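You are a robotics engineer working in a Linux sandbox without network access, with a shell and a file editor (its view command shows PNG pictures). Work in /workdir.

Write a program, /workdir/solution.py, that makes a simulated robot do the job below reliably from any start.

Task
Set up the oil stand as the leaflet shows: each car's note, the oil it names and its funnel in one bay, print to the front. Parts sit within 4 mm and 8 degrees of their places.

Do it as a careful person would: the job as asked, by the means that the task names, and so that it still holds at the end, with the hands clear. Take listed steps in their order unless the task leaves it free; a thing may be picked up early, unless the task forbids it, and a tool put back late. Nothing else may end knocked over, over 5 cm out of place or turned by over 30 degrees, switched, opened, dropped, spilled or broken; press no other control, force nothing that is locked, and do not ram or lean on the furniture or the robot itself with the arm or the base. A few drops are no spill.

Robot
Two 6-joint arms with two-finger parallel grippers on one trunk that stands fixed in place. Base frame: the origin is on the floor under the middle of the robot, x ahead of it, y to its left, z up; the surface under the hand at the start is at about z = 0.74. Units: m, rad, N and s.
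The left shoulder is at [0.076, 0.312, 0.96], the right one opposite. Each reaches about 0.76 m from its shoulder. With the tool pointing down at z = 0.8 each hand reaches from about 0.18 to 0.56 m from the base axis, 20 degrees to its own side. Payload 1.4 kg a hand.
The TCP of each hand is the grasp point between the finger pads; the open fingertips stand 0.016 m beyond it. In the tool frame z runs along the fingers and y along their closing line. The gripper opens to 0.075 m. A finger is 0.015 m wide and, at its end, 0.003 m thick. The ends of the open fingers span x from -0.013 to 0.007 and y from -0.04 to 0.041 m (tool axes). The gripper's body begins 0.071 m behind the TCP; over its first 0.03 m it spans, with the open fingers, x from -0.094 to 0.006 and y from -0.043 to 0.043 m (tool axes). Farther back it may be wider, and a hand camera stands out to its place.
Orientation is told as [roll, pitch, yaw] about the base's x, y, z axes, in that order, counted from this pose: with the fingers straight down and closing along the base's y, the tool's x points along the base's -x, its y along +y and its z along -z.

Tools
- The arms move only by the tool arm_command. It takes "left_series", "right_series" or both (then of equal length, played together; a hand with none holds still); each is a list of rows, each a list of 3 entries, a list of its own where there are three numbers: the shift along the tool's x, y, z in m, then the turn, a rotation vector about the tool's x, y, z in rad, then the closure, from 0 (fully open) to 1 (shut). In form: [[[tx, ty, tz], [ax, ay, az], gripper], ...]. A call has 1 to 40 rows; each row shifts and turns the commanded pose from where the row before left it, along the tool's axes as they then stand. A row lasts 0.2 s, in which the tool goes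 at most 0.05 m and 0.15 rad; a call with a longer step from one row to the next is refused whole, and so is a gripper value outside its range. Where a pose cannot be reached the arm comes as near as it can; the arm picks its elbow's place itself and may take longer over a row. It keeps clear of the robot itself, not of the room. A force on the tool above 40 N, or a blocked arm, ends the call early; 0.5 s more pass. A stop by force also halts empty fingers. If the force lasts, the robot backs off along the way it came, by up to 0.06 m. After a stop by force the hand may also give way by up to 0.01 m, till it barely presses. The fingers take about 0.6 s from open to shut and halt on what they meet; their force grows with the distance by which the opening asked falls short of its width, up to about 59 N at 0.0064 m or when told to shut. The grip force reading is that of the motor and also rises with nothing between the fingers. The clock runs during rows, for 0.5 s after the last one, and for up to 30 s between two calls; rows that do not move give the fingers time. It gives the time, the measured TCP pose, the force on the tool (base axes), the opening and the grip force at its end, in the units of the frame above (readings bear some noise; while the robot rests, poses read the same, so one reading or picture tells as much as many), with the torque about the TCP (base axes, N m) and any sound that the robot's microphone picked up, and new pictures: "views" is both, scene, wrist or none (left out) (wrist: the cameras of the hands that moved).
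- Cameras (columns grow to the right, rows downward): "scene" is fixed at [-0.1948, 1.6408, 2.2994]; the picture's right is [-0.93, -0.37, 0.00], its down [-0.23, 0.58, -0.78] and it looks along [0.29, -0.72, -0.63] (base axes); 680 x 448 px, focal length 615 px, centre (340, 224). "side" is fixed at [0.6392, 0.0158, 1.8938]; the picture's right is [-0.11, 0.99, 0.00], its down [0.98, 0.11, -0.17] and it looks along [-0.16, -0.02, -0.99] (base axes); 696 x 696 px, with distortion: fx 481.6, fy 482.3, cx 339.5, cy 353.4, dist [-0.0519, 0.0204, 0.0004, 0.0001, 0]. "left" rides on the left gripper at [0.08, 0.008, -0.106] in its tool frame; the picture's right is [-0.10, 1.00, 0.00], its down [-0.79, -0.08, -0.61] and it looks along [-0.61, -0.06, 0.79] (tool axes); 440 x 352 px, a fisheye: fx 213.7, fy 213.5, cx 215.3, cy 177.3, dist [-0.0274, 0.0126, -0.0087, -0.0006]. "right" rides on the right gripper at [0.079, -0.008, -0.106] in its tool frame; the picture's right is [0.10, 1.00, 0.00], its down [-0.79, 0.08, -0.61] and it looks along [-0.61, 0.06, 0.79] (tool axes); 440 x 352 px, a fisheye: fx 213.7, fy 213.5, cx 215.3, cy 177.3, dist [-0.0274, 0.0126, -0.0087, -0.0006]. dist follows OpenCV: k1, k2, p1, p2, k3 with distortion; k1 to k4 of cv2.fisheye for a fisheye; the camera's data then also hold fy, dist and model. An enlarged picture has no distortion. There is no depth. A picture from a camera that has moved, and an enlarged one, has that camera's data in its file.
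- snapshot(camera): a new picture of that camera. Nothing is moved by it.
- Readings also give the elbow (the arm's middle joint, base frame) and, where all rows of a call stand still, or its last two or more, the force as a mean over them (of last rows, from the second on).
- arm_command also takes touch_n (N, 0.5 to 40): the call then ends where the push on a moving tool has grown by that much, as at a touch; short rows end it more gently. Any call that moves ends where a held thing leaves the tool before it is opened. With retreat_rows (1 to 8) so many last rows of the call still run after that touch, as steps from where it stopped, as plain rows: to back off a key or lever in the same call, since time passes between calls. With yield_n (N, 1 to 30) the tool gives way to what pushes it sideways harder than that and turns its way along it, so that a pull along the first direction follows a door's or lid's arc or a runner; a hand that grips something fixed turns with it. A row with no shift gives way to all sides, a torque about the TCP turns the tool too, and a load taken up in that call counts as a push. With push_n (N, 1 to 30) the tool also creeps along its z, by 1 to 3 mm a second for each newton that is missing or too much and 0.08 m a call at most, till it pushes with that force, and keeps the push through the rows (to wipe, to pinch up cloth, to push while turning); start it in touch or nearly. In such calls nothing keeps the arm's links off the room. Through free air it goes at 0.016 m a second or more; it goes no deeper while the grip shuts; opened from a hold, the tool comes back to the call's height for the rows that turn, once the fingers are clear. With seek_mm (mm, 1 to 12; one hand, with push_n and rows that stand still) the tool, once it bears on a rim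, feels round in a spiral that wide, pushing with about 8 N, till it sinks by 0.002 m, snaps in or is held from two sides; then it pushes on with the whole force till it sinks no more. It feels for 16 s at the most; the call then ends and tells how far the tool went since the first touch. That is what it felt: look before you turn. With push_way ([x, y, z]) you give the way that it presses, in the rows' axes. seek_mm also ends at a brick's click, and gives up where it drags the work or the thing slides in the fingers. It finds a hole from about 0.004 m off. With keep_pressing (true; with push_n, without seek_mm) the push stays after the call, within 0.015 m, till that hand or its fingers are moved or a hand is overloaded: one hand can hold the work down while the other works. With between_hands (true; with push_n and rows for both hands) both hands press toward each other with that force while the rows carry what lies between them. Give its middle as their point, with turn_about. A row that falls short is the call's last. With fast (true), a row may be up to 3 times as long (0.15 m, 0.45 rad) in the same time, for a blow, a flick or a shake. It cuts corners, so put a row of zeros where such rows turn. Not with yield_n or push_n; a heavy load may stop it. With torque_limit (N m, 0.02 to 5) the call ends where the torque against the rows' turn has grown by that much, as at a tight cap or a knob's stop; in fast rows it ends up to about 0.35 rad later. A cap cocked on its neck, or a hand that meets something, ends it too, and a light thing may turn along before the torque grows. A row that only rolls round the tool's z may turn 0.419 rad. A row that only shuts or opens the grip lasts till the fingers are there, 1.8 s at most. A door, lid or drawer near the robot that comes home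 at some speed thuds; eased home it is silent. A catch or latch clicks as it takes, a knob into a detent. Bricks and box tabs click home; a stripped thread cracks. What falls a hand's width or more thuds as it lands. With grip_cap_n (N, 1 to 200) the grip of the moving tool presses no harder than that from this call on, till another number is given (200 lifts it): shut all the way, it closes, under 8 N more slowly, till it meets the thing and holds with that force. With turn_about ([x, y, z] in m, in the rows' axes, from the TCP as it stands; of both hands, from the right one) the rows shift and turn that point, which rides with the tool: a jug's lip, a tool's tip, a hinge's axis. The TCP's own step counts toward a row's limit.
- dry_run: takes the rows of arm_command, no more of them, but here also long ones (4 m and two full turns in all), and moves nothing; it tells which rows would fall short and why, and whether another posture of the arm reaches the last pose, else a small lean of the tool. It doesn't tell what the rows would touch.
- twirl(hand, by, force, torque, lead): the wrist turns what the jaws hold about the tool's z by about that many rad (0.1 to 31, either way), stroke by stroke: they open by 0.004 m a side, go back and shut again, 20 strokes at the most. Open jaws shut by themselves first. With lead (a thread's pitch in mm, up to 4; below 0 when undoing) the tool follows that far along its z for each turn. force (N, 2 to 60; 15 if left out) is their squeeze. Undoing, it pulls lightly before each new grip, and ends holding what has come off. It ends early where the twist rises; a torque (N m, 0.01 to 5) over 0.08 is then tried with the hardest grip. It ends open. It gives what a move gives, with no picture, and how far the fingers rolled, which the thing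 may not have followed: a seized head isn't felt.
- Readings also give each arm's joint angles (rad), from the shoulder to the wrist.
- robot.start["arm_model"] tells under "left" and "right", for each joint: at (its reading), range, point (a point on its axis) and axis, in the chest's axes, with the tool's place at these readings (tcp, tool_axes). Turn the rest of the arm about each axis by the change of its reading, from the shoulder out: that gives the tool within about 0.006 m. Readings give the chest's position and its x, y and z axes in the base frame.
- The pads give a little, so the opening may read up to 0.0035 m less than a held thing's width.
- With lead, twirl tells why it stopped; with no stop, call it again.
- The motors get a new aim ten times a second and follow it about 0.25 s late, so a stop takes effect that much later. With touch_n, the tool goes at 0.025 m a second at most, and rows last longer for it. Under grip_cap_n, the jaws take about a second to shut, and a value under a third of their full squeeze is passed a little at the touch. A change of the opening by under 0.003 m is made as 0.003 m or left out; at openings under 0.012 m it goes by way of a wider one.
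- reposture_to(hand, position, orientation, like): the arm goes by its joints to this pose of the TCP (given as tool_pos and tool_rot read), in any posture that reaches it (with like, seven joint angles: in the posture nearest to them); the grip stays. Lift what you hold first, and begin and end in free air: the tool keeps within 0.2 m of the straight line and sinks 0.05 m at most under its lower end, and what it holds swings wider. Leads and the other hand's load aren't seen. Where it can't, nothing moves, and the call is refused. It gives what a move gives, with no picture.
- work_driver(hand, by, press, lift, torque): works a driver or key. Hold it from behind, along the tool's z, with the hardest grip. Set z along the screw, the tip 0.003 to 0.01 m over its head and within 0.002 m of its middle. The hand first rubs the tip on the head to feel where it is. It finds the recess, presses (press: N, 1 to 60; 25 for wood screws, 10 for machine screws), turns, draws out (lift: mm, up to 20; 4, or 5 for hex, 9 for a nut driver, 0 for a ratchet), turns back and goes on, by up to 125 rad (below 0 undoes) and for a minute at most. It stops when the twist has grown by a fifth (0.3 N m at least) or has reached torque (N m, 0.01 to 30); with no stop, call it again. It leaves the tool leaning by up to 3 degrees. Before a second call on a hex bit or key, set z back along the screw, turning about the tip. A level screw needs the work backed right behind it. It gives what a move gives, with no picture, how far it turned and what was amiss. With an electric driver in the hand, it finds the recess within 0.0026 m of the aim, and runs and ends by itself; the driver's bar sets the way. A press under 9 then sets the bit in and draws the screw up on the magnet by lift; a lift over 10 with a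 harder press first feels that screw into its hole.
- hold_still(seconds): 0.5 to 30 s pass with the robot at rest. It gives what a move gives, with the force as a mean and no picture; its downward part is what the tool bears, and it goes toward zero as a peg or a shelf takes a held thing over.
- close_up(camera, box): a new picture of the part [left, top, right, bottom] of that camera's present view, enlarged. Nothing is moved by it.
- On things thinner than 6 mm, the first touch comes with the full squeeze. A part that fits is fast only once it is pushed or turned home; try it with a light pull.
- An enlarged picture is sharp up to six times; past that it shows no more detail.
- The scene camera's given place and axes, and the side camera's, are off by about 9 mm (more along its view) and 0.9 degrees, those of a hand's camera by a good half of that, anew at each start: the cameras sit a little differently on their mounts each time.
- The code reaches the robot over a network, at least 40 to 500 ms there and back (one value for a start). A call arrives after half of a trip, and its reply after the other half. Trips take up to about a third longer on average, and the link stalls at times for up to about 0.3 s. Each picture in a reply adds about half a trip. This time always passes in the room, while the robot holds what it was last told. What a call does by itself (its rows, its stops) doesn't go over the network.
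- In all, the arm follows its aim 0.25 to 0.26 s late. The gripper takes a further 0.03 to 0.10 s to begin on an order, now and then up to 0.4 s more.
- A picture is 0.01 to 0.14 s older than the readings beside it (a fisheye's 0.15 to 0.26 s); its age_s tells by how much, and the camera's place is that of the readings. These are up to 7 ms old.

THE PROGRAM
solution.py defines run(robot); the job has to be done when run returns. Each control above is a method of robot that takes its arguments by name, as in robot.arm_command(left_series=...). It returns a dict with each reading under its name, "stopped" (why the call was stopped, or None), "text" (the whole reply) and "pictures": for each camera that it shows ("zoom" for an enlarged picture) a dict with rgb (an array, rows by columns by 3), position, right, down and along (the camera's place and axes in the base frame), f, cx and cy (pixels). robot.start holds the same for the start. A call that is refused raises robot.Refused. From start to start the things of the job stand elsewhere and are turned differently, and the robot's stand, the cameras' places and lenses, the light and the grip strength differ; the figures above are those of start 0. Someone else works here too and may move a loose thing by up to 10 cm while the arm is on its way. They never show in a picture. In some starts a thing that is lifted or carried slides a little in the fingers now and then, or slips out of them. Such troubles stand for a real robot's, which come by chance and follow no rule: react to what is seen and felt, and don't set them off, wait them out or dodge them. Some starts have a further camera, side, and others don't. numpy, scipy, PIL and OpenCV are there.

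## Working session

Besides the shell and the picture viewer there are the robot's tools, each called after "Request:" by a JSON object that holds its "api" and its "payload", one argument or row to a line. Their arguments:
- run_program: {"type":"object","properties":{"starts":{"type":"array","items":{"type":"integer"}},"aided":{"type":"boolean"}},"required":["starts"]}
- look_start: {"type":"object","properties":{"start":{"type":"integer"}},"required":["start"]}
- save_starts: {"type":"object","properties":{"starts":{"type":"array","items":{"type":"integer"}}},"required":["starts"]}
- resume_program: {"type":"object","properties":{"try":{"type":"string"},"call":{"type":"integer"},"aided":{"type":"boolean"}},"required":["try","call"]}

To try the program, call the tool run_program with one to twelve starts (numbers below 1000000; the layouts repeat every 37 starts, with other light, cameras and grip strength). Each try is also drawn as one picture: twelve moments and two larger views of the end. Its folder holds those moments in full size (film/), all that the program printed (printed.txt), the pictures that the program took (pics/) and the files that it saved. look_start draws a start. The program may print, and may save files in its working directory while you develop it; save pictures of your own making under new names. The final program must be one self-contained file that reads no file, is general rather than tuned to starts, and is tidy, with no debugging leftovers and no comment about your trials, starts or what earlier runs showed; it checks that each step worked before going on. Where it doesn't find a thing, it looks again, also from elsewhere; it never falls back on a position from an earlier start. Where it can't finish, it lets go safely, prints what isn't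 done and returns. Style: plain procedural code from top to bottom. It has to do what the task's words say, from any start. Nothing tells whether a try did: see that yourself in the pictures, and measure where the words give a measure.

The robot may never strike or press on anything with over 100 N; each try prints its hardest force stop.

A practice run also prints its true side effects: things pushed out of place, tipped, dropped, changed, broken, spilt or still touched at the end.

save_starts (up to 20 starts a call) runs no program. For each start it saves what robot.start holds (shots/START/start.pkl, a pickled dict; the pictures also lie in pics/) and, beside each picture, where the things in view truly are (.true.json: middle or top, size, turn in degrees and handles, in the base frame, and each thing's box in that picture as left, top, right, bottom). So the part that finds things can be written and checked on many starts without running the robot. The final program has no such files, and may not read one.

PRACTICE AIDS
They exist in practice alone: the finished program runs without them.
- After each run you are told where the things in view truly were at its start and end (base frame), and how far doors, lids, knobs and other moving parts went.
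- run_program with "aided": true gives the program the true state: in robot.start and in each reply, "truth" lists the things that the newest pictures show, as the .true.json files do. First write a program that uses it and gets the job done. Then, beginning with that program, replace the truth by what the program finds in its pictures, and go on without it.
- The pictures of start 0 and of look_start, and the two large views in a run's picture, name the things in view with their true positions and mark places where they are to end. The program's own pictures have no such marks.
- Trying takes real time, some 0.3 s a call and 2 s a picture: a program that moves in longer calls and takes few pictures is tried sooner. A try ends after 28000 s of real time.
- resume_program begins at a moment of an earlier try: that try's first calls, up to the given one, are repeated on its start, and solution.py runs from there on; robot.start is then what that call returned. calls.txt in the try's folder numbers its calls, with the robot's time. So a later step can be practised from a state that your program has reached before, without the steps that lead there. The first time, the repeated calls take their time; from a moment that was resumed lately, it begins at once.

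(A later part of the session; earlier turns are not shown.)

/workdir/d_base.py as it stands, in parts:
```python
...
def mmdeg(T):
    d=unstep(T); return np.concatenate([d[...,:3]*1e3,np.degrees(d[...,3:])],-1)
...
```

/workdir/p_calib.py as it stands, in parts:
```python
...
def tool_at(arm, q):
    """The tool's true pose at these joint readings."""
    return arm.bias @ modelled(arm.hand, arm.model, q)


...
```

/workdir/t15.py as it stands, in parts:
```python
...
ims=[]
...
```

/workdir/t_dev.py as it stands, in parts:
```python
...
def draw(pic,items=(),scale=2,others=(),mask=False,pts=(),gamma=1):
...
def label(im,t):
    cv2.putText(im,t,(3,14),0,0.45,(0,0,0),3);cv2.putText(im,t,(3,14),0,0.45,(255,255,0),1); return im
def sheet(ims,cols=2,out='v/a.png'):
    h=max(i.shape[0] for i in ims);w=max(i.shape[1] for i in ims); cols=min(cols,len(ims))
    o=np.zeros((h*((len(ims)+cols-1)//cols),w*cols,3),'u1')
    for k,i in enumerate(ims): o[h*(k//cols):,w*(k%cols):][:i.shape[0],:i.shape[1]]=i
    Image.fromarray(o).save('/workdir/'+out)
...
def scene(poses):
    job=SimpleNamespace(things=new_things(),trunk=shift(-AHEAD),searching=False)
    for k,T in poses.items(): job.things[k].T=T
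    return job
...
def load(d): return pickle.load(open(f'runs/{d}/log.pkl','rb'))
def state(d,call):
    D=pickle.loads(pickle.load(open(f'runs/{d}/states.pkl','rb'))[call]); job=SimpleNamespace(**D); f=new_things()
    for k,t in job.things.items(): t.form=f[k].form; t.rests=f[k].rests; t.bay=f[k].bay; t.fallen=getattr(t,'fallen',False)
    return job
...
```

```bash
cd /workdir && ./rng 035_start52 401 570
```

```text
401 1045 find orange note m 0.95/0.95/124 at [-62.6 77.6 34.1] r [-1 -5.3 -0.] true [-62.5 78 34.] yaw -90 tilt 6
PLAN call 401 blue note set w2 cost 0.9 left yaw -90 lean 20 y -1 to [-60.5 0 10.4 0 -6.5 0.]
405 1060 pre-grasp blue note m 0.69/0.69/49 at [-68.3 217.3 28.] r [-0 0 0.6] true [-67.5 215 28.] yaw -90 tilt 0
409 1066 gripped blue note miss [0.3 0.4 0.2] [-0 0 0.1] w 1.1 F [-0.2 0.4 0.4] g 52
 STOP call 411 stopped in row 6 (left hand): the held thing left the tool; the commanded pose is now the measured one
SETBACK call 411 the left arm ended early: stopped in row 6 (left hand): the held thing left the tool; the commanded pose is now the measured one
416 1076 find blue note m 0.38/0.61/35 at [-21.4 215.3 28.] r [-0 0 -1.4] true [-40.5 184 15.] yaw -93 tilt 90
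418 1081 find blue note m 0.89/0.89/266 at [-41.2 184.6 16.7] r [2.4 91.3 -1.2] true [-40.5 184 15.] yaw -93 tilt 90
420 1096 find blue note m 0.89/0.89/400 at [-41.3 184.5 16.6] r [2.3 90.9 -1.2] true [-40.5 184 15.] yaw -93 tilt 90
PLAN call 420 blue note stop w68 cost 6.1 left yaw -0 lean 50 y -0 to [-202 -39.2 1 46.7 80.9 -46.7]
423 1120 pre-grasp blue note m 0.60/0.60/120 at [-38.1 185.6 15.7] r [2.6 90.2 -1.2] true [-40.5 184 15.] yaw -93 tilt 90
 STOP call 426 stopped in row 1 (left hand): the force on the tool passed its limit at 40 N (the readings are from after the stop); the commanded pose is now the measured one
SETBACK call 426 the left arm ended early: stopped in row 1 (left hand): the force on the tool passed its limit at 40 N (the readings are from after the stop); the commanded pose is now the 
431 1130 find blue note m 0.59/0.59/116 at [-37.5 185.5 15.7] r [2.8 90.6 -1.2] true [-40.5 185 15.] yaw -93 tilt 90
433 1137 find blue note m 0.75/0.75/250 at [-40.8 186.3 17.1] r [3.1 91 -1.1] true [-40.5 185 15.] yaw -93 tilt 90
PLAN call 433 blue note stop w48 cost 6.4 left yaw 45 lean 0 y 1 to [-124.2 -27 1 -110.4 29.6 110.4]
437 1157 pre-grasp blue note m 0.93/0.93/132 at [-40.5 184.2 15.5] r [1.9 89.5 -2.6] true [-40.5 185 15.] yaw -93 tilt 90
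440 1162 gripped blue note miss [-1.8 -1.6 -0.1] [-0.3 0.5 -0.1] w 47.3 F [0.5 0.3 2.1] g 12
444 1181 in hand blue note m 0.96/0.96/97 at [-143.2 -12.4 22.5] r [-111.2 30.5 110.9] d [1.3 0.1 1.8 -0.2 -0.6 0.2] stand 0.73 true [-143.5 -12 23.] yaw 60 tilt 90
447 1186 hover blue note miss [0.1 0.3 -0.2] [-0 -0 -0.] w 47.3 F [0.7 0.2 0.4] g 12
448 1187 in hand blue note m 0.96/0.96/97 at [-145 -15.5 9.2] r [-110.3 29.9 110.2] d [0 0 -0.1 -0 0 0.] stand 0.72 true [-145.5 -15 10.] yaw 60 tilt 90
449 1189 hover blue note miss [0.6 -0.3 0.6] [-0 -0.3 -0.1] w 47.3 F [-0.1 0.6 0.3] g 12
450 1190 bottom blue note miss [-0 1.4 -0.5] [0.2 0.1 0.] w 47.3 F [-1.3 0.5 2.3] g 12
451 1191 in hand blue note m 0.97/0.97/57 at [-145.5 -13.9 -1.2] r [-109.2 26 108.5] d [-1.1 -0.1 1.7 0.4 3.4 0.3] stand 0.72 true [-145.5 -14 1.] yaw 60 tilt 90
455 1196 find blue note m 0.96/0.96/120 at [-145.9 -14.3 -0.3] r [-109.3 29.3 110.8] true [-145.5 -14 1.] yaw 60 tilt 90
458 1211 find blue note m 0.92/0.92/258 at [-145.4 -14.1 1.2] r [-109.6 29.4 110.9] true [-145.5 -14 1.] yaw 60 tilt 90
PLAN call 458 blue note set w68 cost 1.5 right yaw -0 lean 65 y 0 to [-60.5 0 10.4 0 4 0.]
461 1221 pre-grasp blue note m 0.97/0.97/132 at [-144.9 -14.1 1.1] r [-107.6 28.8 112.5] true [-145.5 -14 1.] yaw 60 tilt 90
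465 1227 gripped blue note miss [-0.2 -1.2 -1.7] [-0.4 -0.2 0.1] w 67.1 F [0 -0.6 1.2] g 14
469 1242 in hand blue note m 0.87/0.87/117 at [-59.9 -0.8 61.1] r [-0.6 6.4 0.7] d [2.4 0.1 3.2 -0.5 1.7 -0.2] stand 0.75 true [-61.5 -1 61.] yaw -90 tilt 7
471 1248 watched blue note m 0.85/0.85/159 at [-60.3 -1 61.1] r [-0.6 7.6 1.8] d [2.2 -0.3 3.1 -1.5 2.9 -0.7] stand 0.75 true [-60.5 -1 61.] yaw -90 tilt 7
475 1256 hover blue note miss [0.5 0.7 0.7] [0.2 -0.2 -0.] w 67.1 F [-0.8 0.2 0.8] g 13
476 1257 in hand blue note m 0.78/0.78/117 at [-56.2 -0.8 57.5] r [9.3 2.7 -0.3] d [0.1 -0.1 0.3 -0.4 -0.9 0.1] stand 0.74 true [-57.5 -1 58.] yaw -92 tilt 10
477 1258 watched blue note m 0.78/0.78/166 at [-56.7 -0.8 57.5] r [9.2 2.7 0.2] d [0.3 -0.3 -0.1 -0.7 -0.8 -0.2] stand 0.74 true [-57.5 -1 58.] yaw -92 tilt 10
478 1260 hover blue note miss [0.6 0.3 0.4] [0.2 -0 -0.2] w 67.1 F [-0.9 0 -0.2] g 14
479 1262 down 1 blue note miss [2.3 0.5 8.8] [0.1 -0.7 -0.2] w 67.1 F [0.5 -1 2.6] g 14
480 1264 down 3 blue note miss [3.2 -0.7 8.4] [-0.2 -0.9 -0.2] w 67.1 F [-1.4 -1.8 3.4] g 13
481 1267 down 3 blue note miss [2 -1.2 8.1] [0.1 -0.9 -0.5] w 67.1 F [-0.5 -0.9 2.1] g 13
482 1270 down 3 blue note miss [4.1 0.1 7.7] [-0.1 -0.7 -0.2] w 67.1 F [-0.3 -1.2 1.3] g 14
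483 1273 down 3 blue note miss [-2.7 -2.1 2.1] [-0.5 0.3 0.2] w 67.1 F [-0.6 -0.6 0.8] g 14
484 1277 bottom blue note miss [-1 1.2 -2.] [-0.2 -0 0.4] w 67.1 F [-1 -1.1 0.8] g 14
485 1278 in hand blue note m 0.92/0.92/83 at [-65.2 2 34.1] r [-0.4 19.9 -0.1] d [-4.8 0.5 -0.2 0.8 16.1 -0.5] stand 0.84 true [-66.5 2 34.] yaw -92 tilt 20
486 1279 watched blue note m 0.84/0.84/117 at [-66.2 2 34.1] r [-0.4 20.7 -0.4] d [-4.6 0.5 -0.7 1.1 16.9 -0.4] stand 0.84 true [-66.5 2 34.] yaw -92 tilt 20
488 1282 in hand blue note m 0.82/0.82/118 at [-65.2 1.7 64.4] r [-0.6 21.2 -0.7] d [-0.9 0.3 1.3 0.5 0.1 0.2] stand 0.71 true [-67.5 2 64.] yaw -91 tilt 20
489 1283 watched blue note m 0.79/0.79/160 at [-66.1 1.7 64.3] r [-0.9 21.2 0.1] d [-0.4 0.2 0.5 -0.2 0.1 -0.3] stand 0.71 true [-67.5 2 64.] yaw -91 tilt 20
490 1288 hover blue note miss [0.1 -0.4 1.6] [0.1 -0.2 -0.2] w 67.1 F [0.3 -0.4 0.6] g 14
491 1289 in hand blue note m 0.83/0.84/118 at [-54.9 -1.4 61.4] r [9.4 3.2 -0.9] d [-0.4 -0.1 0.9 0.3 -0.4 0.4] stand 0.82 true [-57.5 -1 61.] yaw -92 tilt 10
492 1290 watched blue note m 0.81/0.81/157 at [-55.9 -1.2 61.2] r [9.5 4.2 -1.] d [-0.3 0.1 0.3 0.5 0.6 0.4] stand 0.82 true [-57.5 -1 61.] yaw -92 tilt 10
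496 1298 hover blue note miss [1.1 -0.6 2.5] [0 0.2 -0.1] w 67.1 F [-3.8 -4 8.9] g 14
497 1299 down 1 blue note miss [1.5 5.1 25.9] [-1 -1.6 0.9] w 67.1 F [-8.2 -9.2 21.3] g 14
498 1302 down 3 blue note miss [3.1 6.5 25.1] [-0.6 -1.5 0.8] w 67.1 F [-7.5 -8.1 17.9] g 14
499 1306 down 3 blue note miss [2.9 4.4 26.3] [1 -2 -0.2] w 67.1 F [-6.6 -5.3 17.3] g 14
500 1309 down 3 blue note miss [3.9 6.9 25.8] [0.7 -1.9 0.7] w 67.1 F [-7.1 -7.2 18.3] g 14
501 1312 down 3 blue note miss [3.1 4.6 26.4] [1.5 -2.1 -0.3] w 67.1 F [-4.4 -5.9 16.2] g 14
503 1315 in hand blue note m 0.37/0.84/117 at [-56 1.2 86.8] r [9.4 2.6 -0.9] d [-0.2 0.1 0.5 -0.1 0.1 -0.2] stand 0.94 true [-58.5 2 87.] yaw -92 tilt 10
504 1316 watched blue note m 0.51/0.77/179 at [-56.6 1.2 86.5] r [9.9 2.9 -2.2] d [0 0.3 -0 1.2 0.2 0.5] stand 0.94 true [-58.5 2 87.] yaw -92 tilt 10
508 1323 hover blue note miss [0.7 1.7 4.8] [0.8 -0.2 0.2] w 67.1 F [-2 -3.5 8.6] g 14
509 1324 in hand blue note m 0.71/0.79/118 at [-56.2 2.2 64.4] r [10 3 0.4] d [-0.1 -0.1 0.3 -0.4 -0.5 -0.2] stand 0.82 true [-58.5 2 64.] yaw -90 tilt 10
510 1325 watched blue note m 0.68/0.78/160 at [-56.6 2.2 64.2] r [10.1 3.4 0.2] d [0.1 -0.1 -0 -0.2 -0.1 -0.] stand 0.82 true [-58.5 2 64.] yaw -90 tilt 10
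514 1332 hover blue note miss [1.4 1.5 5.8] [0.6 -0.6 -0.1] w 67.1 F [-3.5 -7.8 15.9] g 14
515 1334 down 1 blue note miss [1.9 5.9 26.] [-1 -1.6 1.] w 67.1 F [-11.9 -12.5 31.1] g 14
516 1337 down 3 blue note miss [1.8 5.9 26.2] [-1 -1.7 1.] w 67.1 F [-10.7 -11.3 29.7] g 14
517 1340 down 3 blue note miss [1.4 5.2 26.9] [-0.9 -1.8 0.6] w 67.1 F [-9 -13.2 29.6] g 14
518 1344 down 3 blue note miss [2.4 6.1 26.3] [-1.3 -1.7 0.9] w 67.1 F [-11.4 -11.2 28.3] g 14
519 1347 down 3 blue note miss [1.1 4 27.6] [-0.2 -2.2 0.3] w 67.1 F [-10.9 -11.9 28.7] g 14
SETBACK call 520 the blue note does not go into its place
526 1370 in hand blue note m 0.92/0.92/118 at [-145.8 -13.7 20.6] r [-109.4 29.7 111.4] d [-0.5 -0.2 0.8 -0.4 -0.7 -0.1] stand 0.78 true [-145.5 -14 22.] yaw 60 tilt 89
529 1375 hover blue note miss [0.1 -0.2 1.2] [-0.1 -0.2 -0.] w 67.1 F [1.3 0.6 0.2] g 14
530 1376 in hand blue note m 0.91/0.91/118 at [-143.8 -16.2 9.4] r [-110.7 30.1 110.7] d [-0.1 -0.1 0.2 -0.5 -0 -0.4] stand 0.76 true [-143.5 -17 11.] yaw 60 tilt 90
532 1380 hover blue note miss [0.3 0.5 -0.] [0.1 -0.1 -0.2] w 67.1 F [-0.1 0.2 0.5] g 14
533 1381 bottom blue note miss [0.4 -0.5 -2.1] [-0.1 0.3 -0.] w 67.1 F [-0.5 -0.4 1.8] g 14
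534 1382 in hand blue note m 0.97/0.97/118 at [-144.7 -15.2 1.1] r [-109.7 29.3 110.4] d [1 -0.1 -1.3 0.5 -0.2 0.5] stand 0.78 true [-144.5 -15 1.] yaw 60 tilt 90
538 1386 find blue note m 0.97/0.97/132 at [-143.9 -14.3 1.5] r [-110.7 30.4 110.3] true [-144.5 -14 1.] yaw 60 tilt 90
PLAN call 538 blue note set w68 cost 2.5 right yaw -0 lean 60 y 0 to [-60.5 0 10.4 0 4 0.]
541 1390 pre-grasp blue note m 0.96/0.96/132 at [-143.7 -14.4 1.2] r [-108.5 29.3 111.6] true [-144.5 -14 1.] yaw 60 tilt 90
545 1397 gripped blue note miss [-0.5 -0.4 -0.8] [-0.2 -0 0.1] w 67.1 F [-1.7 -1.4 1.9] g 14
549 1411 in hand blue note m 0.71/0.71/118 at [-60.5 0.8 64.1] r [0.2 5.5 0.8] d [1.4 0 2.9 -0.5 0.9 0.] stand 0.76 true [-62.5 1 65.] yaw -89 tilt 6
551 1419 watched blue note m 0.75/0.75/178 at [-61.7 0.8 64.2] r [0 5.2 0.1] d [2.1 0.3 1.8 0.2 0.7 0.2] stand 0.76 true [-62.5 1 65.] yaw -89 tilt 6
553 1424 hover blue note miss [0.4 -0.1 0.7] [0.1 -0.3 0.1] w 67.1 F [-0.5 0.9 0.9] g 15
554 1424 in hand blue note m 0.78/0.78/118 at [-55.8 -1.3 59.1] r [9.2 6.2 0.3] d [-1.5 -0.1 1.1 -0.4 2.5 -0.2] stand 0.73 true [-57.5 -2 59.] yaw -90 tilt 10
555 1426 watched blue note m 0.81/0.81/176 at [-56.6 -1.3 59.1] r [9.4 5.1 -0.4] d [-0.6 0 0.3 0 1.3 0.2] stand 0.73 true [-57.5 -2 59.] yaw -90 tilt 10
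559 1433 hover blue note miss [-0.3 -0.3 1.1] [0.2 -0.4 0.3] w 67.1 F [0.3 0.4 0.3] g 15
560 1434 down 1 blue note miss [0.2 0 2.7] [-0.2 0.1 -0.1] w 67.1 F [-1.4 -1.4 0.8] g 15
561 1438 bottom blue note miss [0.5 1.6 -0.6] [0.1 -0.3 -0.3] w 67.1 F [-1.4 -1.1 1.1] g 15
562 1439 in hand blue note m 0.62/0.82/72 at [-60.2 0.9 33.7] r [0.1 12.6 -0.5] d [-1.8 0 -1.3 0.1 9 0.1] stand 0.82 true [-58.5 1 34.] yaw -90 tilt 5
563 1440 watched blue note m 0.36/0.77/76 at [-60.2 0.9 33.7] r [0.1 12.6 -0.5] d [-1.8 0 -1.3 0.1 9 0.1] stand 0.82 true [-58.5 1 34.] yaw -90 tilt 5
568 1446 find blue note m 0.62/0.62/168 at [-58 0.2 34.] r [-0 11.8 -1.5] true [-58.5 1 34.] yaw -90 tilt 5
PLAN call 568 green note set w2 cost 0.9 left yaw -90 lean 20 y 9 to [-60.5 -78 10.4 0 -6.5 0.]
```

```bash
cd /workdir && sed -n '424,428p' runs/035_start52/calls.txt | cut -c1-300; ./rng 035_start52 723 1017 | grep -v "down 3\|watched" | sed 's/blue note //; s/ stand [0-9.]*//' | cut -c1-170
```

```text
424 1122.6 s arm_command
425 1123.9 s arm_command
426 1124.9 s arm_command
427 1125.8 s arm_command
428 1126.8 s arm_command
723 1971 find m 0.91/0.91/350 at [-140.2 -14.5 1.2] r [-110 27.9 112.8] true [-140.5 -14 1.] yaw 62 tilt 90
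PLAN call 723 set w68 cost 2.4 right yaw -0 lean 60 y 0 to [-60.5 0 10.4 0 4 0.]
MOVED 727 blue oil note [-140.5 -14 1.] 62.0 at 726 -> [-132.5 58 1.] 62.0 90
728 2002 pre-grasp m 0.08/0.17/114 at [-112.9 18.4 8.] r [-102.5 23.6 117.5] true [-132.5 58 1.] yaw 62 tilt 90
SETBACK call 728 the is not where it was
730 2004 find m 0.07/0.17/114 at [-112.8 18.5 8.6] r [-106.3 28.6 117.2] true [-132.5 58 1.] yaw 62 tilt 90
732 2014 find m 0.97/0.97/219 at [-131.7 57.4 0.9] r [-110.5 28.4 112.5] true [-132.5 58 1.] yaw 62 tilt 90
735 2032 find m 0.94/0.94/262 at [-131.6 57.6 0.3] r [-110.4 27.6 112.2] true [-132.5 58 1.] yaw 62 tilt 90
737 2048 find m 0.94/0.94/382 at [-131.5 58.2 0.7] r [-110.3 27.7 112.4] true [-132.5 58 1.] yaw 62 tilt 90
PLAN call 737 set w68 cost 3.5 right yaw -0 lean 60 y 0 to [-60.5 0 10.4 0 0 0.]
742 2079 pre-grasp m 0.97/0.97/132 at [-131.8 57.5 1.6] r [-108.4 26.8 113.8] true [-132.5 58 1.] yaw 62 tilt 90
745 2084 gripped miss [-0.4 -0.5 -1.8] [-0.3 0.1 0.] w 67.1 F [-0.3 -0.2 2.] g 13
749 2099 in hand m 0.76/0.76/118 at [-58.7 1.5 66.2] r [-0.3 3.9 0.8] d [-0 0 4.5 -0.3 3.5 -0.3] true [-61.5 2 67.] yaw -89 tilt 3
755 2114 hover miss [0.5 1.3 0.6] [0.2 0.1 0.1] w 67.1 F [0.3 1.2 -0.4] g 13
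756 2115 in hand m 0.81/0.81/117 at [-59.1 -1.2 58.3] r [9.2 1.1 0.1] d [-0.5 0 0.1 -0.1 1 -0.1] true [-60.5 -1 59.] yaw -90 tilt 9
761 2124 hover miss [1.4 -0.8 -0.] [-0.1 0.1 -0.] w 67.1 F [0.3 -0.8 -0.2] g 13
762 2126 down 1 miss [3.7 -0.2 9.] [0.1 -0.8 -0.6] w 67.1 F [1 0 2.1] g 13
765 2135 bottom miss [-0.7 0.3 -2.6] [-0.2 0.1 -0.] w 67.1 F [0 -0.7 2.] g 13
766 2136 in hand m 0.91/0.91/51 at [-60.8 0.6 31.8] r [-0.7 1 -0.1] d [-1 0.1 0.6 0.3 0.9 -0.4] true [-66.5 -0 33.] yaw -91 tilt 20
769 2140 in hand m 0.91/0.91/118 at [-66.4 0.2 62.8] r [-0.5 20.6 -1.2] d [0.1 0.2 0 1 -0 0.6] true [-67.5 -0 63.] yaw -91 tilt 20
773 2150 hover miss [-0.5 0.1 1.1] [-0.1 0 0.3] w 67.1 F [0.6 0.2 -0.2] g 12
774 2151 in hand m 0.29/0.70/118 at [-59.2 -1 60.1] r [8.8 2 0.1] d [-1 0.2 0.9 0.1 2.1 0.] true [-60.5 -1 60.] yaw -90 tilt 9
776 2155 hover miss [0.1 -0.1 -0.5] [0 -0.2 -0.1] w 67.1 F [0.5 -1 0.3] g 12
777 2156 down 1 miss [3.4 -0.2 9.8] [0.7 -0.8 -0.4] w 67.1 F [0 -0.5 3.] g 12
783 2169 in hand m 0.63/0.95/118 at [-61.9 -0 79.5] r [9.1 7.1 0.2] d [-2.4 0.1 0.1 0.2 7.4 -0.5] true [-64.5 -0 80.] yaw -91 tilt 11
788 2179 hover miss [0.4 3.7 8.2] [0.1 -0.7 0.5] w 67.1 F [-5.8 -6.4 14.6] g 13
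789 2180 in hand m 0.69/0.89/118 at [-58 3.2 68.1] r [9.2 -0.3 0.3] d [-0.5 0.2 0.7 0.3 0.5 0.1] true [-60.5 3 68.] yaw -90 tilt 10
794 2188 hover miss [2.5 1.5 7.4] [0.5 -0.4 -0.4] w 67.1 F [-5.1 -6.5 18.8] g 13
795 2190 down 1 miss [2.4 5 28.1] [-0.4 -1.8 0.7] w 67.1 F [-9.1 -12 26.1] g 13
SETBACK call 800 the does not go into its place
806 2228 in hand m 0.91/0.91/117 at [-136.9 57.7 19.5] r [-107.6 26.5 114.] d [-0.6 0.1 1.2 0.4 -0.4 0.1] true [-136.5 57 21.] yaw 61 tilt 87
808 2232 hover miss [-0.5 -0.5 -0.3] [0 -0 -0.3] w 67.1 F [0.2 -0.5 -0.3] g 12
809 2232 in hand m 0.91/0.91/117 at [-130.4 54.9 9.2] r [-108.5 27.2 113.3] d [-0.2 0.1 0.1 0.1 0.2 -0.1] true [-129.5 55 10.] yaw 60 tilt 87
813 2240 hover miss [-0.5 -1.4 -1.3] [-0.3 0.1 -0.2] w 67.1 F [-1.3 -2.9 0.5] g 12
814 2241 bottom miss [-0.4 -0.2 0.4] [0 0.3 0.1] w 67.1 F [-1 -1.8 0.9] g 13
815 2242 in hand m 0.98/0.98/51 at [-133.2 58.4 0.] r [-100.7 24.6 119.8] d [2.1 -0 0.6 -0.1 -6.8 0.2] true [-132.5 58 3.] yaw 61 tilt 87
819 2246 find m 0.97/0.97/132 at [-132 58.4 1.7] r [-110.7 28.3 110.6] true [-132.5 58 1.] yaw 61 tilt 90
PLAN call 819 set w68 cost 4.8 right yaw -0 lean 60 y 0 to [-60.5 0 10.4 0 4 0.]
822 2252 pre-grasp m 0.96/0.96/132 at [-131.5 58.2 0.8] r [-109.3 27.8 112.1] true [-132.5 58 1.] yaw 61 tilt 90
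828 2262 gripped miss [1.5 -0.3 0.7] [-0.4 -0.6 0.3] w 67.1 F [-0.3 1.8 2.2] g 14
832 2277 in hand m 0.73/0.73/119 at [-59.1 3.2 66.9] r [-0.1 8 0.8] d [1.7 0.1 2.2 -0.4 3.4 -0.] true [-61.5 3 67.] yaw -89 tilt 5
835 2287 hover miss [-0 0.4 -0.4] [-0 0 -0.2] w 67.1 F [0 -1.4 0.5] g 14
836 2287 in hand m 0.77/0.77/118 at [-57.8 -1.6 57.] r [8.9 5.7 -0.2] d [-0.3 0 -0.5 -0.3 1.7 -0.3] true [-59.5 -2 57.] yaw -91 tilt 9
839 2292 hover miss [-0.2 0.4 -0.2] [-0.1 -0.1 0.1] w 67.1 F [-0.9 -0.3 -0.3] g 14
840 2294 down 1 miss [3.5 0.4 9.3] [0.6 -0.7 -0.3] w 67.1 F [-0.8 -1 2.8] g 14
846 2308 in hand m 0.71/0.75/120 at [-58.6 0.8 79.7] r [9.2 18.4 0.9] d [-4.7 0.3 -0.7 0.1 14.9 -0.4] true [-61.5 1 80.] yaw -91 tilt 20
850 2317 hover miss [0.1 -0.4 -0.7] [-0.3 0.1 0.2] w 67.1 F [-0.5 0.7 0.3] g 14
851 2318 in hand m 0.47/0.71/119 at [-55.6 -1.3 58.5] r [8.9 2.3 -0.5] d [-0.2 -0.1 1 0 -1.5 0.1] true [-58.5 -1 58.] yaw -91 tilt 9
853 2321 hover miss [0.2 0.3 0.8] [0.5 -0.4 -0.1] w 67.1 F [0.1 0.8 -0.5] g 13
854 2323 down 1 miss [1.5 0.3 10.2] [0.5 -0.6 -0.] w 67.1 F [-1.9 -2.5 3.3] g 14
860 2336 in hand m 0.50/0.93/120 at [-59.6 0.1 80.6] r [8.7 7.7 -0.5] d [-0.8 0.2 -1.1 0.4 4 -0.1] true [-61.5 -0 81.] yaw -91 tilt 11
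865 2345 hover miss [0.2 0.3 1.7] [-0.2 0.3 -0.] w 67.1 F [-0.6 -2.6 4.2] g 14
866 2346 in hand m 0.33/0.80/119 at [-56.9 -0.3 61.4] r [8.9 3.2 -0.8] d [-0.2 -0 0.8 0.2 -0.9 0.1] true [-58.5 -1 61.] yaw -91 tilt 9
871 2354 hover miss [-0 0.8 0.9] [0 0.2 0.1] w 67.1 F [-3.4 -4.3 8.9] g 14
872 2356 down 1 miss [1 7.5 22.4] [-1 -0.8 2.1] w 67.1 F [-6.3 -8.9 20.8] g 14
SETBACK call 877 the does not go into its place
883 2392 in hand m 0.94/0.94/120 at [-134.4 59 21.5] r [-104.5 27 116.1] d [1.3 0 0.8 -0.5 -5 -0.] true [-133.5 59 22.] yaw 61 tilt 84
887 2399 hover miss [-1 -0.2 -3.] [-0.1 -0 0.3] w 67.1 F [0.1 -0.9 -0.5] g 14
888 2400 in hand m 0.92/0.92/120 at [-130.3 56.2 5.6] r [-109.7 28.3 112.8] d [-0.1 -0.1 0.1 -0.6 -0.1 -0.6] true [-129.5 56 7.] yaw 61 tilt 89
891 2406 hover miss [-0.1 -0.7 -0.6] [-0.1 -0 0.1] w 67.1 F [0.6 0.4 0.6] g 14
892 2407 bottom miss [-0.5 -1.8 -0.6] [-0.2 0.4 -0.1] w 67.1 F [-1.9 -0.8 1.4] g 13
893 2408 in hand m 0.97/0.97/54 at [-131.8 56.5 -0.3] r [-104 26.6 116.3] d [1.6 -0 1 -0 -4.7 0.1] true [-131.5 57 2.] yaw 60 tilt 90
897 2412 find m 0.97/0.97/132 at [-131.5 56.8 1.] r [-109.9 29.1 110.9] true [-131.5 57 1.] yaw 60 tilt 90
PLAN call 897 set w68 cost 5.8 right yaw -0 lean 65 y 0 to [-60.5 0 10.4 0 4 0.]
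900 2418 pre-grasp m 0.97/0.97/132 at [-131 56.5 1.1] r [-108.5 28.7 112.4] true [-131.5 57 1.] yaw 60 tilt 90
903 2423 gripped miss [-1.4 1.2 -0.9] [0 -0 0.4] w 67.1 F [-0.1 -0.1 0.1] g 14
907 2438 in hand m 0.75/0.75/117 at [-57.7 5.5 67.9] r [0 6.4 0.3] d [0.3 0.2 2.5 -0.2 2 0.2] true [-59.5 5 68.] yaw -90 tilt 6
910 2448 hover miss [0.6 0.2 0.2] [0.2 0.1 0.2] w 67.1 F [-0.3 0.2 -0.3] g 14
911 2448 in hand m 0.78/0.78/118 at [-55.4 -1.3 59.] r [9.2 2.6 -0.3] d [0.2 0.1 0.3 -0.2 -1.4 -0.] true [-57.5 -2 59.] yaw -90 tilt 9
914 2454 hover miss [0.4 0.6 0.7] [0 -0.1 -0.] w 67.1 F [0.1 0.8 0.2] g 14
915 2455 down 1 miss [3.2 0.1 9.6] [0.6 -0.6 -0.3] w 67.1 F [0.5 -0.3 0.6] g 13
920 2470 bottom miss [-1.2 -0.6 -3.4] [-0.4 0.3 0.1] w 67.1 F [-0.8 -1.2 1.] g 13
921 2471 in hand m 0.93/0.93/72 at [-60.4 -0.3 33.5] r [-0.7 11.8 0.] d [-4 0.1 1.1 0.2 7.7 -0.4] true [-66.5 -1 34.] yaw -90 tilt 17
924 2475 in hand m 0.84/0.84/118 at [-65 -1.3 63.6] r [-1 18.1 0.8] d [-0.6 -0.1 0.7 -0.5 0.5 0.] true [-67.5 -1 64.] yaw -90 tilt 17
929 2486 hover miss [-0.1 -0.1 -0.8] [-0.2 0.3 -0.] w 67.1 F [0.8 -1.6 0.7] g 13
930 2487 in hand m 0.72/0.72/117 at [-57.4 -0.8 56.9] r [8.9 3.1 -0.8] d [0.1 0.1 0.2 0.3 -1 0.2] true [-59.5 -1 57.] yaw -92 tilt 9
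934 2494 hover miss [0.2 0.3 -0.] [0.3 -0.1 -0.1] w 67.1 F [-0.8 -1 0.1] g 14
935 2496 down 1 miss [2.9 5 19.1] [0.5 -1.1 1.] w 67.1 F [-6 -4.6 11.9] g 14
941 2510 in hand m 0.36/0.80/118 at [-56.6 4.2 90.1] r [9.3 4 0.6] d [-0.7 -0.1 0.8 -0.3 0.7 -0.2] true [-58.5 4 90.] yaw -90 tilt 10
946 2519 hover miss [0.1 1.5 2.8] [0.7 -0.3 0.2] w 67.1 F [-0.8 -2.6 5.6] g 14
947 2520 in hand m 0.73/0.81/118 at [-56.7 1 61.3] r [9.8 2.8 -0.1] d [0.1 -0.1 0.1 -0.1 -0.6 0.1] true [-58.5 -0 61.] yaw -90 tilt 10
951 2527 hover miss [-0.3 -0.1 -1.] [-0.1 0.4 0.1] w 67.1 F [0 -2.2 3.7] g 14
952 2528 down 1 miss [0.4 5.1 20.8] [-1.2 -1.2 1.2] w 67.1 F [-4.6 -6.7 15.3] g 13
SETBACK call 957 the does not go into its place
963 2562 in hand m 0.92/0.92/118 at [-133.1 59.1 23.3] r [-108.4 28.3 113.4] d [-0.6 -0.1 1 -0.3 -0.5 -0.3] true [-132.5 59 24.] yaw 60 tilt 87
967 2569 hover miss [-0.8 1.2 1.7] [0.2 -0 0.2] w 67.1 F [0.3 -0.3 0.8] g 13
968 2570 in hand m 0.92/0.92/118 at [-129.1 55.9 10.1] r [-108.2 28.9 112.6] d [0 -0 0.1 -0.3 -0.2 -0.2] true [-128.5 55 11.] yaw 59 tilt 87
972 2577 hover miss [0.8 0.4 0.4] [-0.1 -0.1 0.1] w 67.1 F [0.4 -0.6 0.2] g 14
973 2579 bottom miss [0.6 -1.4 -1.9] [-0.1 0.1 -0.3] w 67.1 F [-1.4 -1.6 2.1] g 14
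974 2579 in hand m 0.98/0.98/52 at [-132 55.5 -2.2] r [-103.1 27.6 116.4] d [1.2 -0 0.7 -0.1 -4.8 0.2] true [-131.5 55 2.] yaw 59 tilt 90
978 2584 find m 0.97/0.97/132 at [-130.9 55.4 1.3] r [-109.9 30.1 110.5] true [-130.5 55 1.] yaw 59 tilt 90
PLAN call 978 set w68 cost 6.8 right yaw -0 lean 60 y 0 to [-60.5 0 10.4 0 4 0.]
981 2592 pre-grasp m 0.97/0.97/132 at [-130.3 55.2 1.2] r [-107.7 28.9 111.8] true [-130.5 55 1.] yaw 59 tilt 90
986 2601 gripped miss [-0 -0.3 -0.3] [-0.1 0.1 0.1] w 67.1 F [-1 -1.3 2.2] g 14
990 2617 in hand m 0.04/0.24/119 at [-57.7 -0.1 68.4] r [-0.3 8.3 0.3] d [-3.4 0 2.2 -0.1 4 0.1] true [-60.5 -0 63.] yaw -89 tilt 3
994 2631 hover miss [0.1 -0.4 1.] [-0.1 -0.2 0.] w 67.1 F [0.1 -0.1 0.2] g 14
995 2632 in hand m 0.71/0.71/118 at [-54.7 -0.8 59.4] r [9.1 0.2 0.1] d [0.3 0.6 1.4 -0.8 -3.5 -0.2] true [-56.5 -1 60.] yaw -90 tilt 10
1000 2642 hover miss [0.6 -1 -0.5] [-0.1 -0.2 -0.3] w 67.1 F [0.4 -0.7 1.] g 14
1001 2644 down 1 miss [-1 0.2 3.5] [-0.2 0.1 0.3] w 67.1 F [-0.5 -1.6 1.3] g 14
1002 2648 bottom miss [-0.3 0.8 -0.2] [-0.1 -0.3 0.1] w 67.1 F [0.5 -1 0.9] g 14
1003 2649 in hand m 0.90/0.90/71 at [-58 0.2 34.7] r [-1.7 -10.5 0.2] d [4.1 0.1 -0.2 0.9 -14.2 -1.] true [-58.5 -0 35.] yaw -90 tilt 7
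 STOP call 1005 stopped in row 5 (right hand): the held thing left the tool; the commanded pose is now the measured one
SETBACK call 1005 the right arm ended early: stopped in row 5 (right hand): the held thing left the tool; the commanded pose is now the measured one
1010 2659 find m 0.81/0.81/86 at [-60 -1.1 34.4] r [0 0 -0.] true [-58.5 -1 34.] yaw -90 tilt 6
1013 2672 find m 0.84/0.84/133 at [-57 -0.9 33.4] r [0.1 4.2 0.3] true [-58.5 -1 34.] yaw -90 tilt 6
1017 2695 find m 0.81/0.81/181 at [-57.6 -0.9 33.6] r [0.2 5.6 0.7] true [-58.5 -1 34.] yaw -90 tilt 6
PLAN call 1017 green note set w2 cost 0.9 right yaw 90 lean 35 y -9 to [-60.5 -78 10.4 0 -6.5 0.]
```

```bash
cd /workdir && cat t15.py; cat > t4.py <<'E'
L=load('035_start52'); ims=[]
for e in L:
    if e[1]=='blue note' and 416<=e[4].n<=437:
        job=scene(e[5]); t=job.things[e[1]]
        ims.append(label(draw(e[4],[(t.form,e[2],(255,0,0))],scale=1.5),'%d %s'%(e[4].n,e[0])))
sheet(ims[:6],3)
M=pickle.load(open('runs/035_start52/moves.pkl','rb'))
job=state('035_start52',420)
for m in M:
    if 423<=m[0]<=430:
        arm=job.arms[m[1]]
        print(m[0],m[1],len(m[2]),'aim',mmdeg(tool_at(arm,m[2][-1])),'at',mmdeg(tool_at(arm,m[4])),'q',np.degrees(m[4]).round())
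E
./mk t4.py
```

```text
d=sys.argv[1]; ns=[int(x) for x in sys.argv[2:]]
ims=[]
for tag,nm,T,T0,pic,poses,tr in load(d):
    if pic.n not in ns: continue
    job=scene(poses); t=job.things[nm]
    im=draw(pic,[(t.form,T0,(255,0,255)),(t.form,T,(0,255,255))],others=scenery(job,t),scale=1.5)
    ims.append(label(im,f'{pic.n} {tag} {tr}'))
sheet(ims,3)
423 left 1 aim [-91.3  186.9   66.     2.81 140.98  -0.25] at [-90.77 186.91  66.86   3.38 140.79  -0.3 ] q [-13.  11. 145. -14.   8.  12.]
424 left 7 aim [-69.69 187.6   46.76   3.18 140.02   0.12] at [-72.25 187.07  46.58   2.77 140.38   0.45] q [-13.  19. 142. -19.   8.  12.]
425 left 4 aim [-56.34 188.07  28.17   3.41 139.87  -0.17] at [-59.48 188.93  31.41   3.2  139.98   0.2 ] q [-12.  24. 140. -23.   7.  11.]
426 left 1 aim [-56.3  188.08  28.17   3.41 139.87  -0.17] at [-56.9  187.88  31.5    3.13 139.68   0.18] q [-12.  24. 139. -23.   7.  11.]
427 left 1 aim [-56.8  187.79  31.99   3.08 139.59   0.21] at [-57.11 188.02  31.36   3.26 139.63   0.21] q [-12.  24. 140. -23.   7.  11.]
428 left 2 aim [-55.9  187.72  32.3    3.49 139.32   0.11] at [-57.11 188.02  31.36   3.26 139.63   0.21] q [-12.  24. 140. -23.   7.  11.]
429 left 1 aim [-55.91 187.72  32.34   3.49 139.32   0.11] at [-56.04 186.91  32.05   3.77 139.29   0.08] q [-12.  24. 140. -23.   7.  10.]
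430 left 7 aim [-86.27 187.78  67.14   3.39 139.31   0.2 ] at [-85.12 188.67  64.53   3.9  139.49  -0.12] q [-13.  12. 145. -17.   8.  11.]
```

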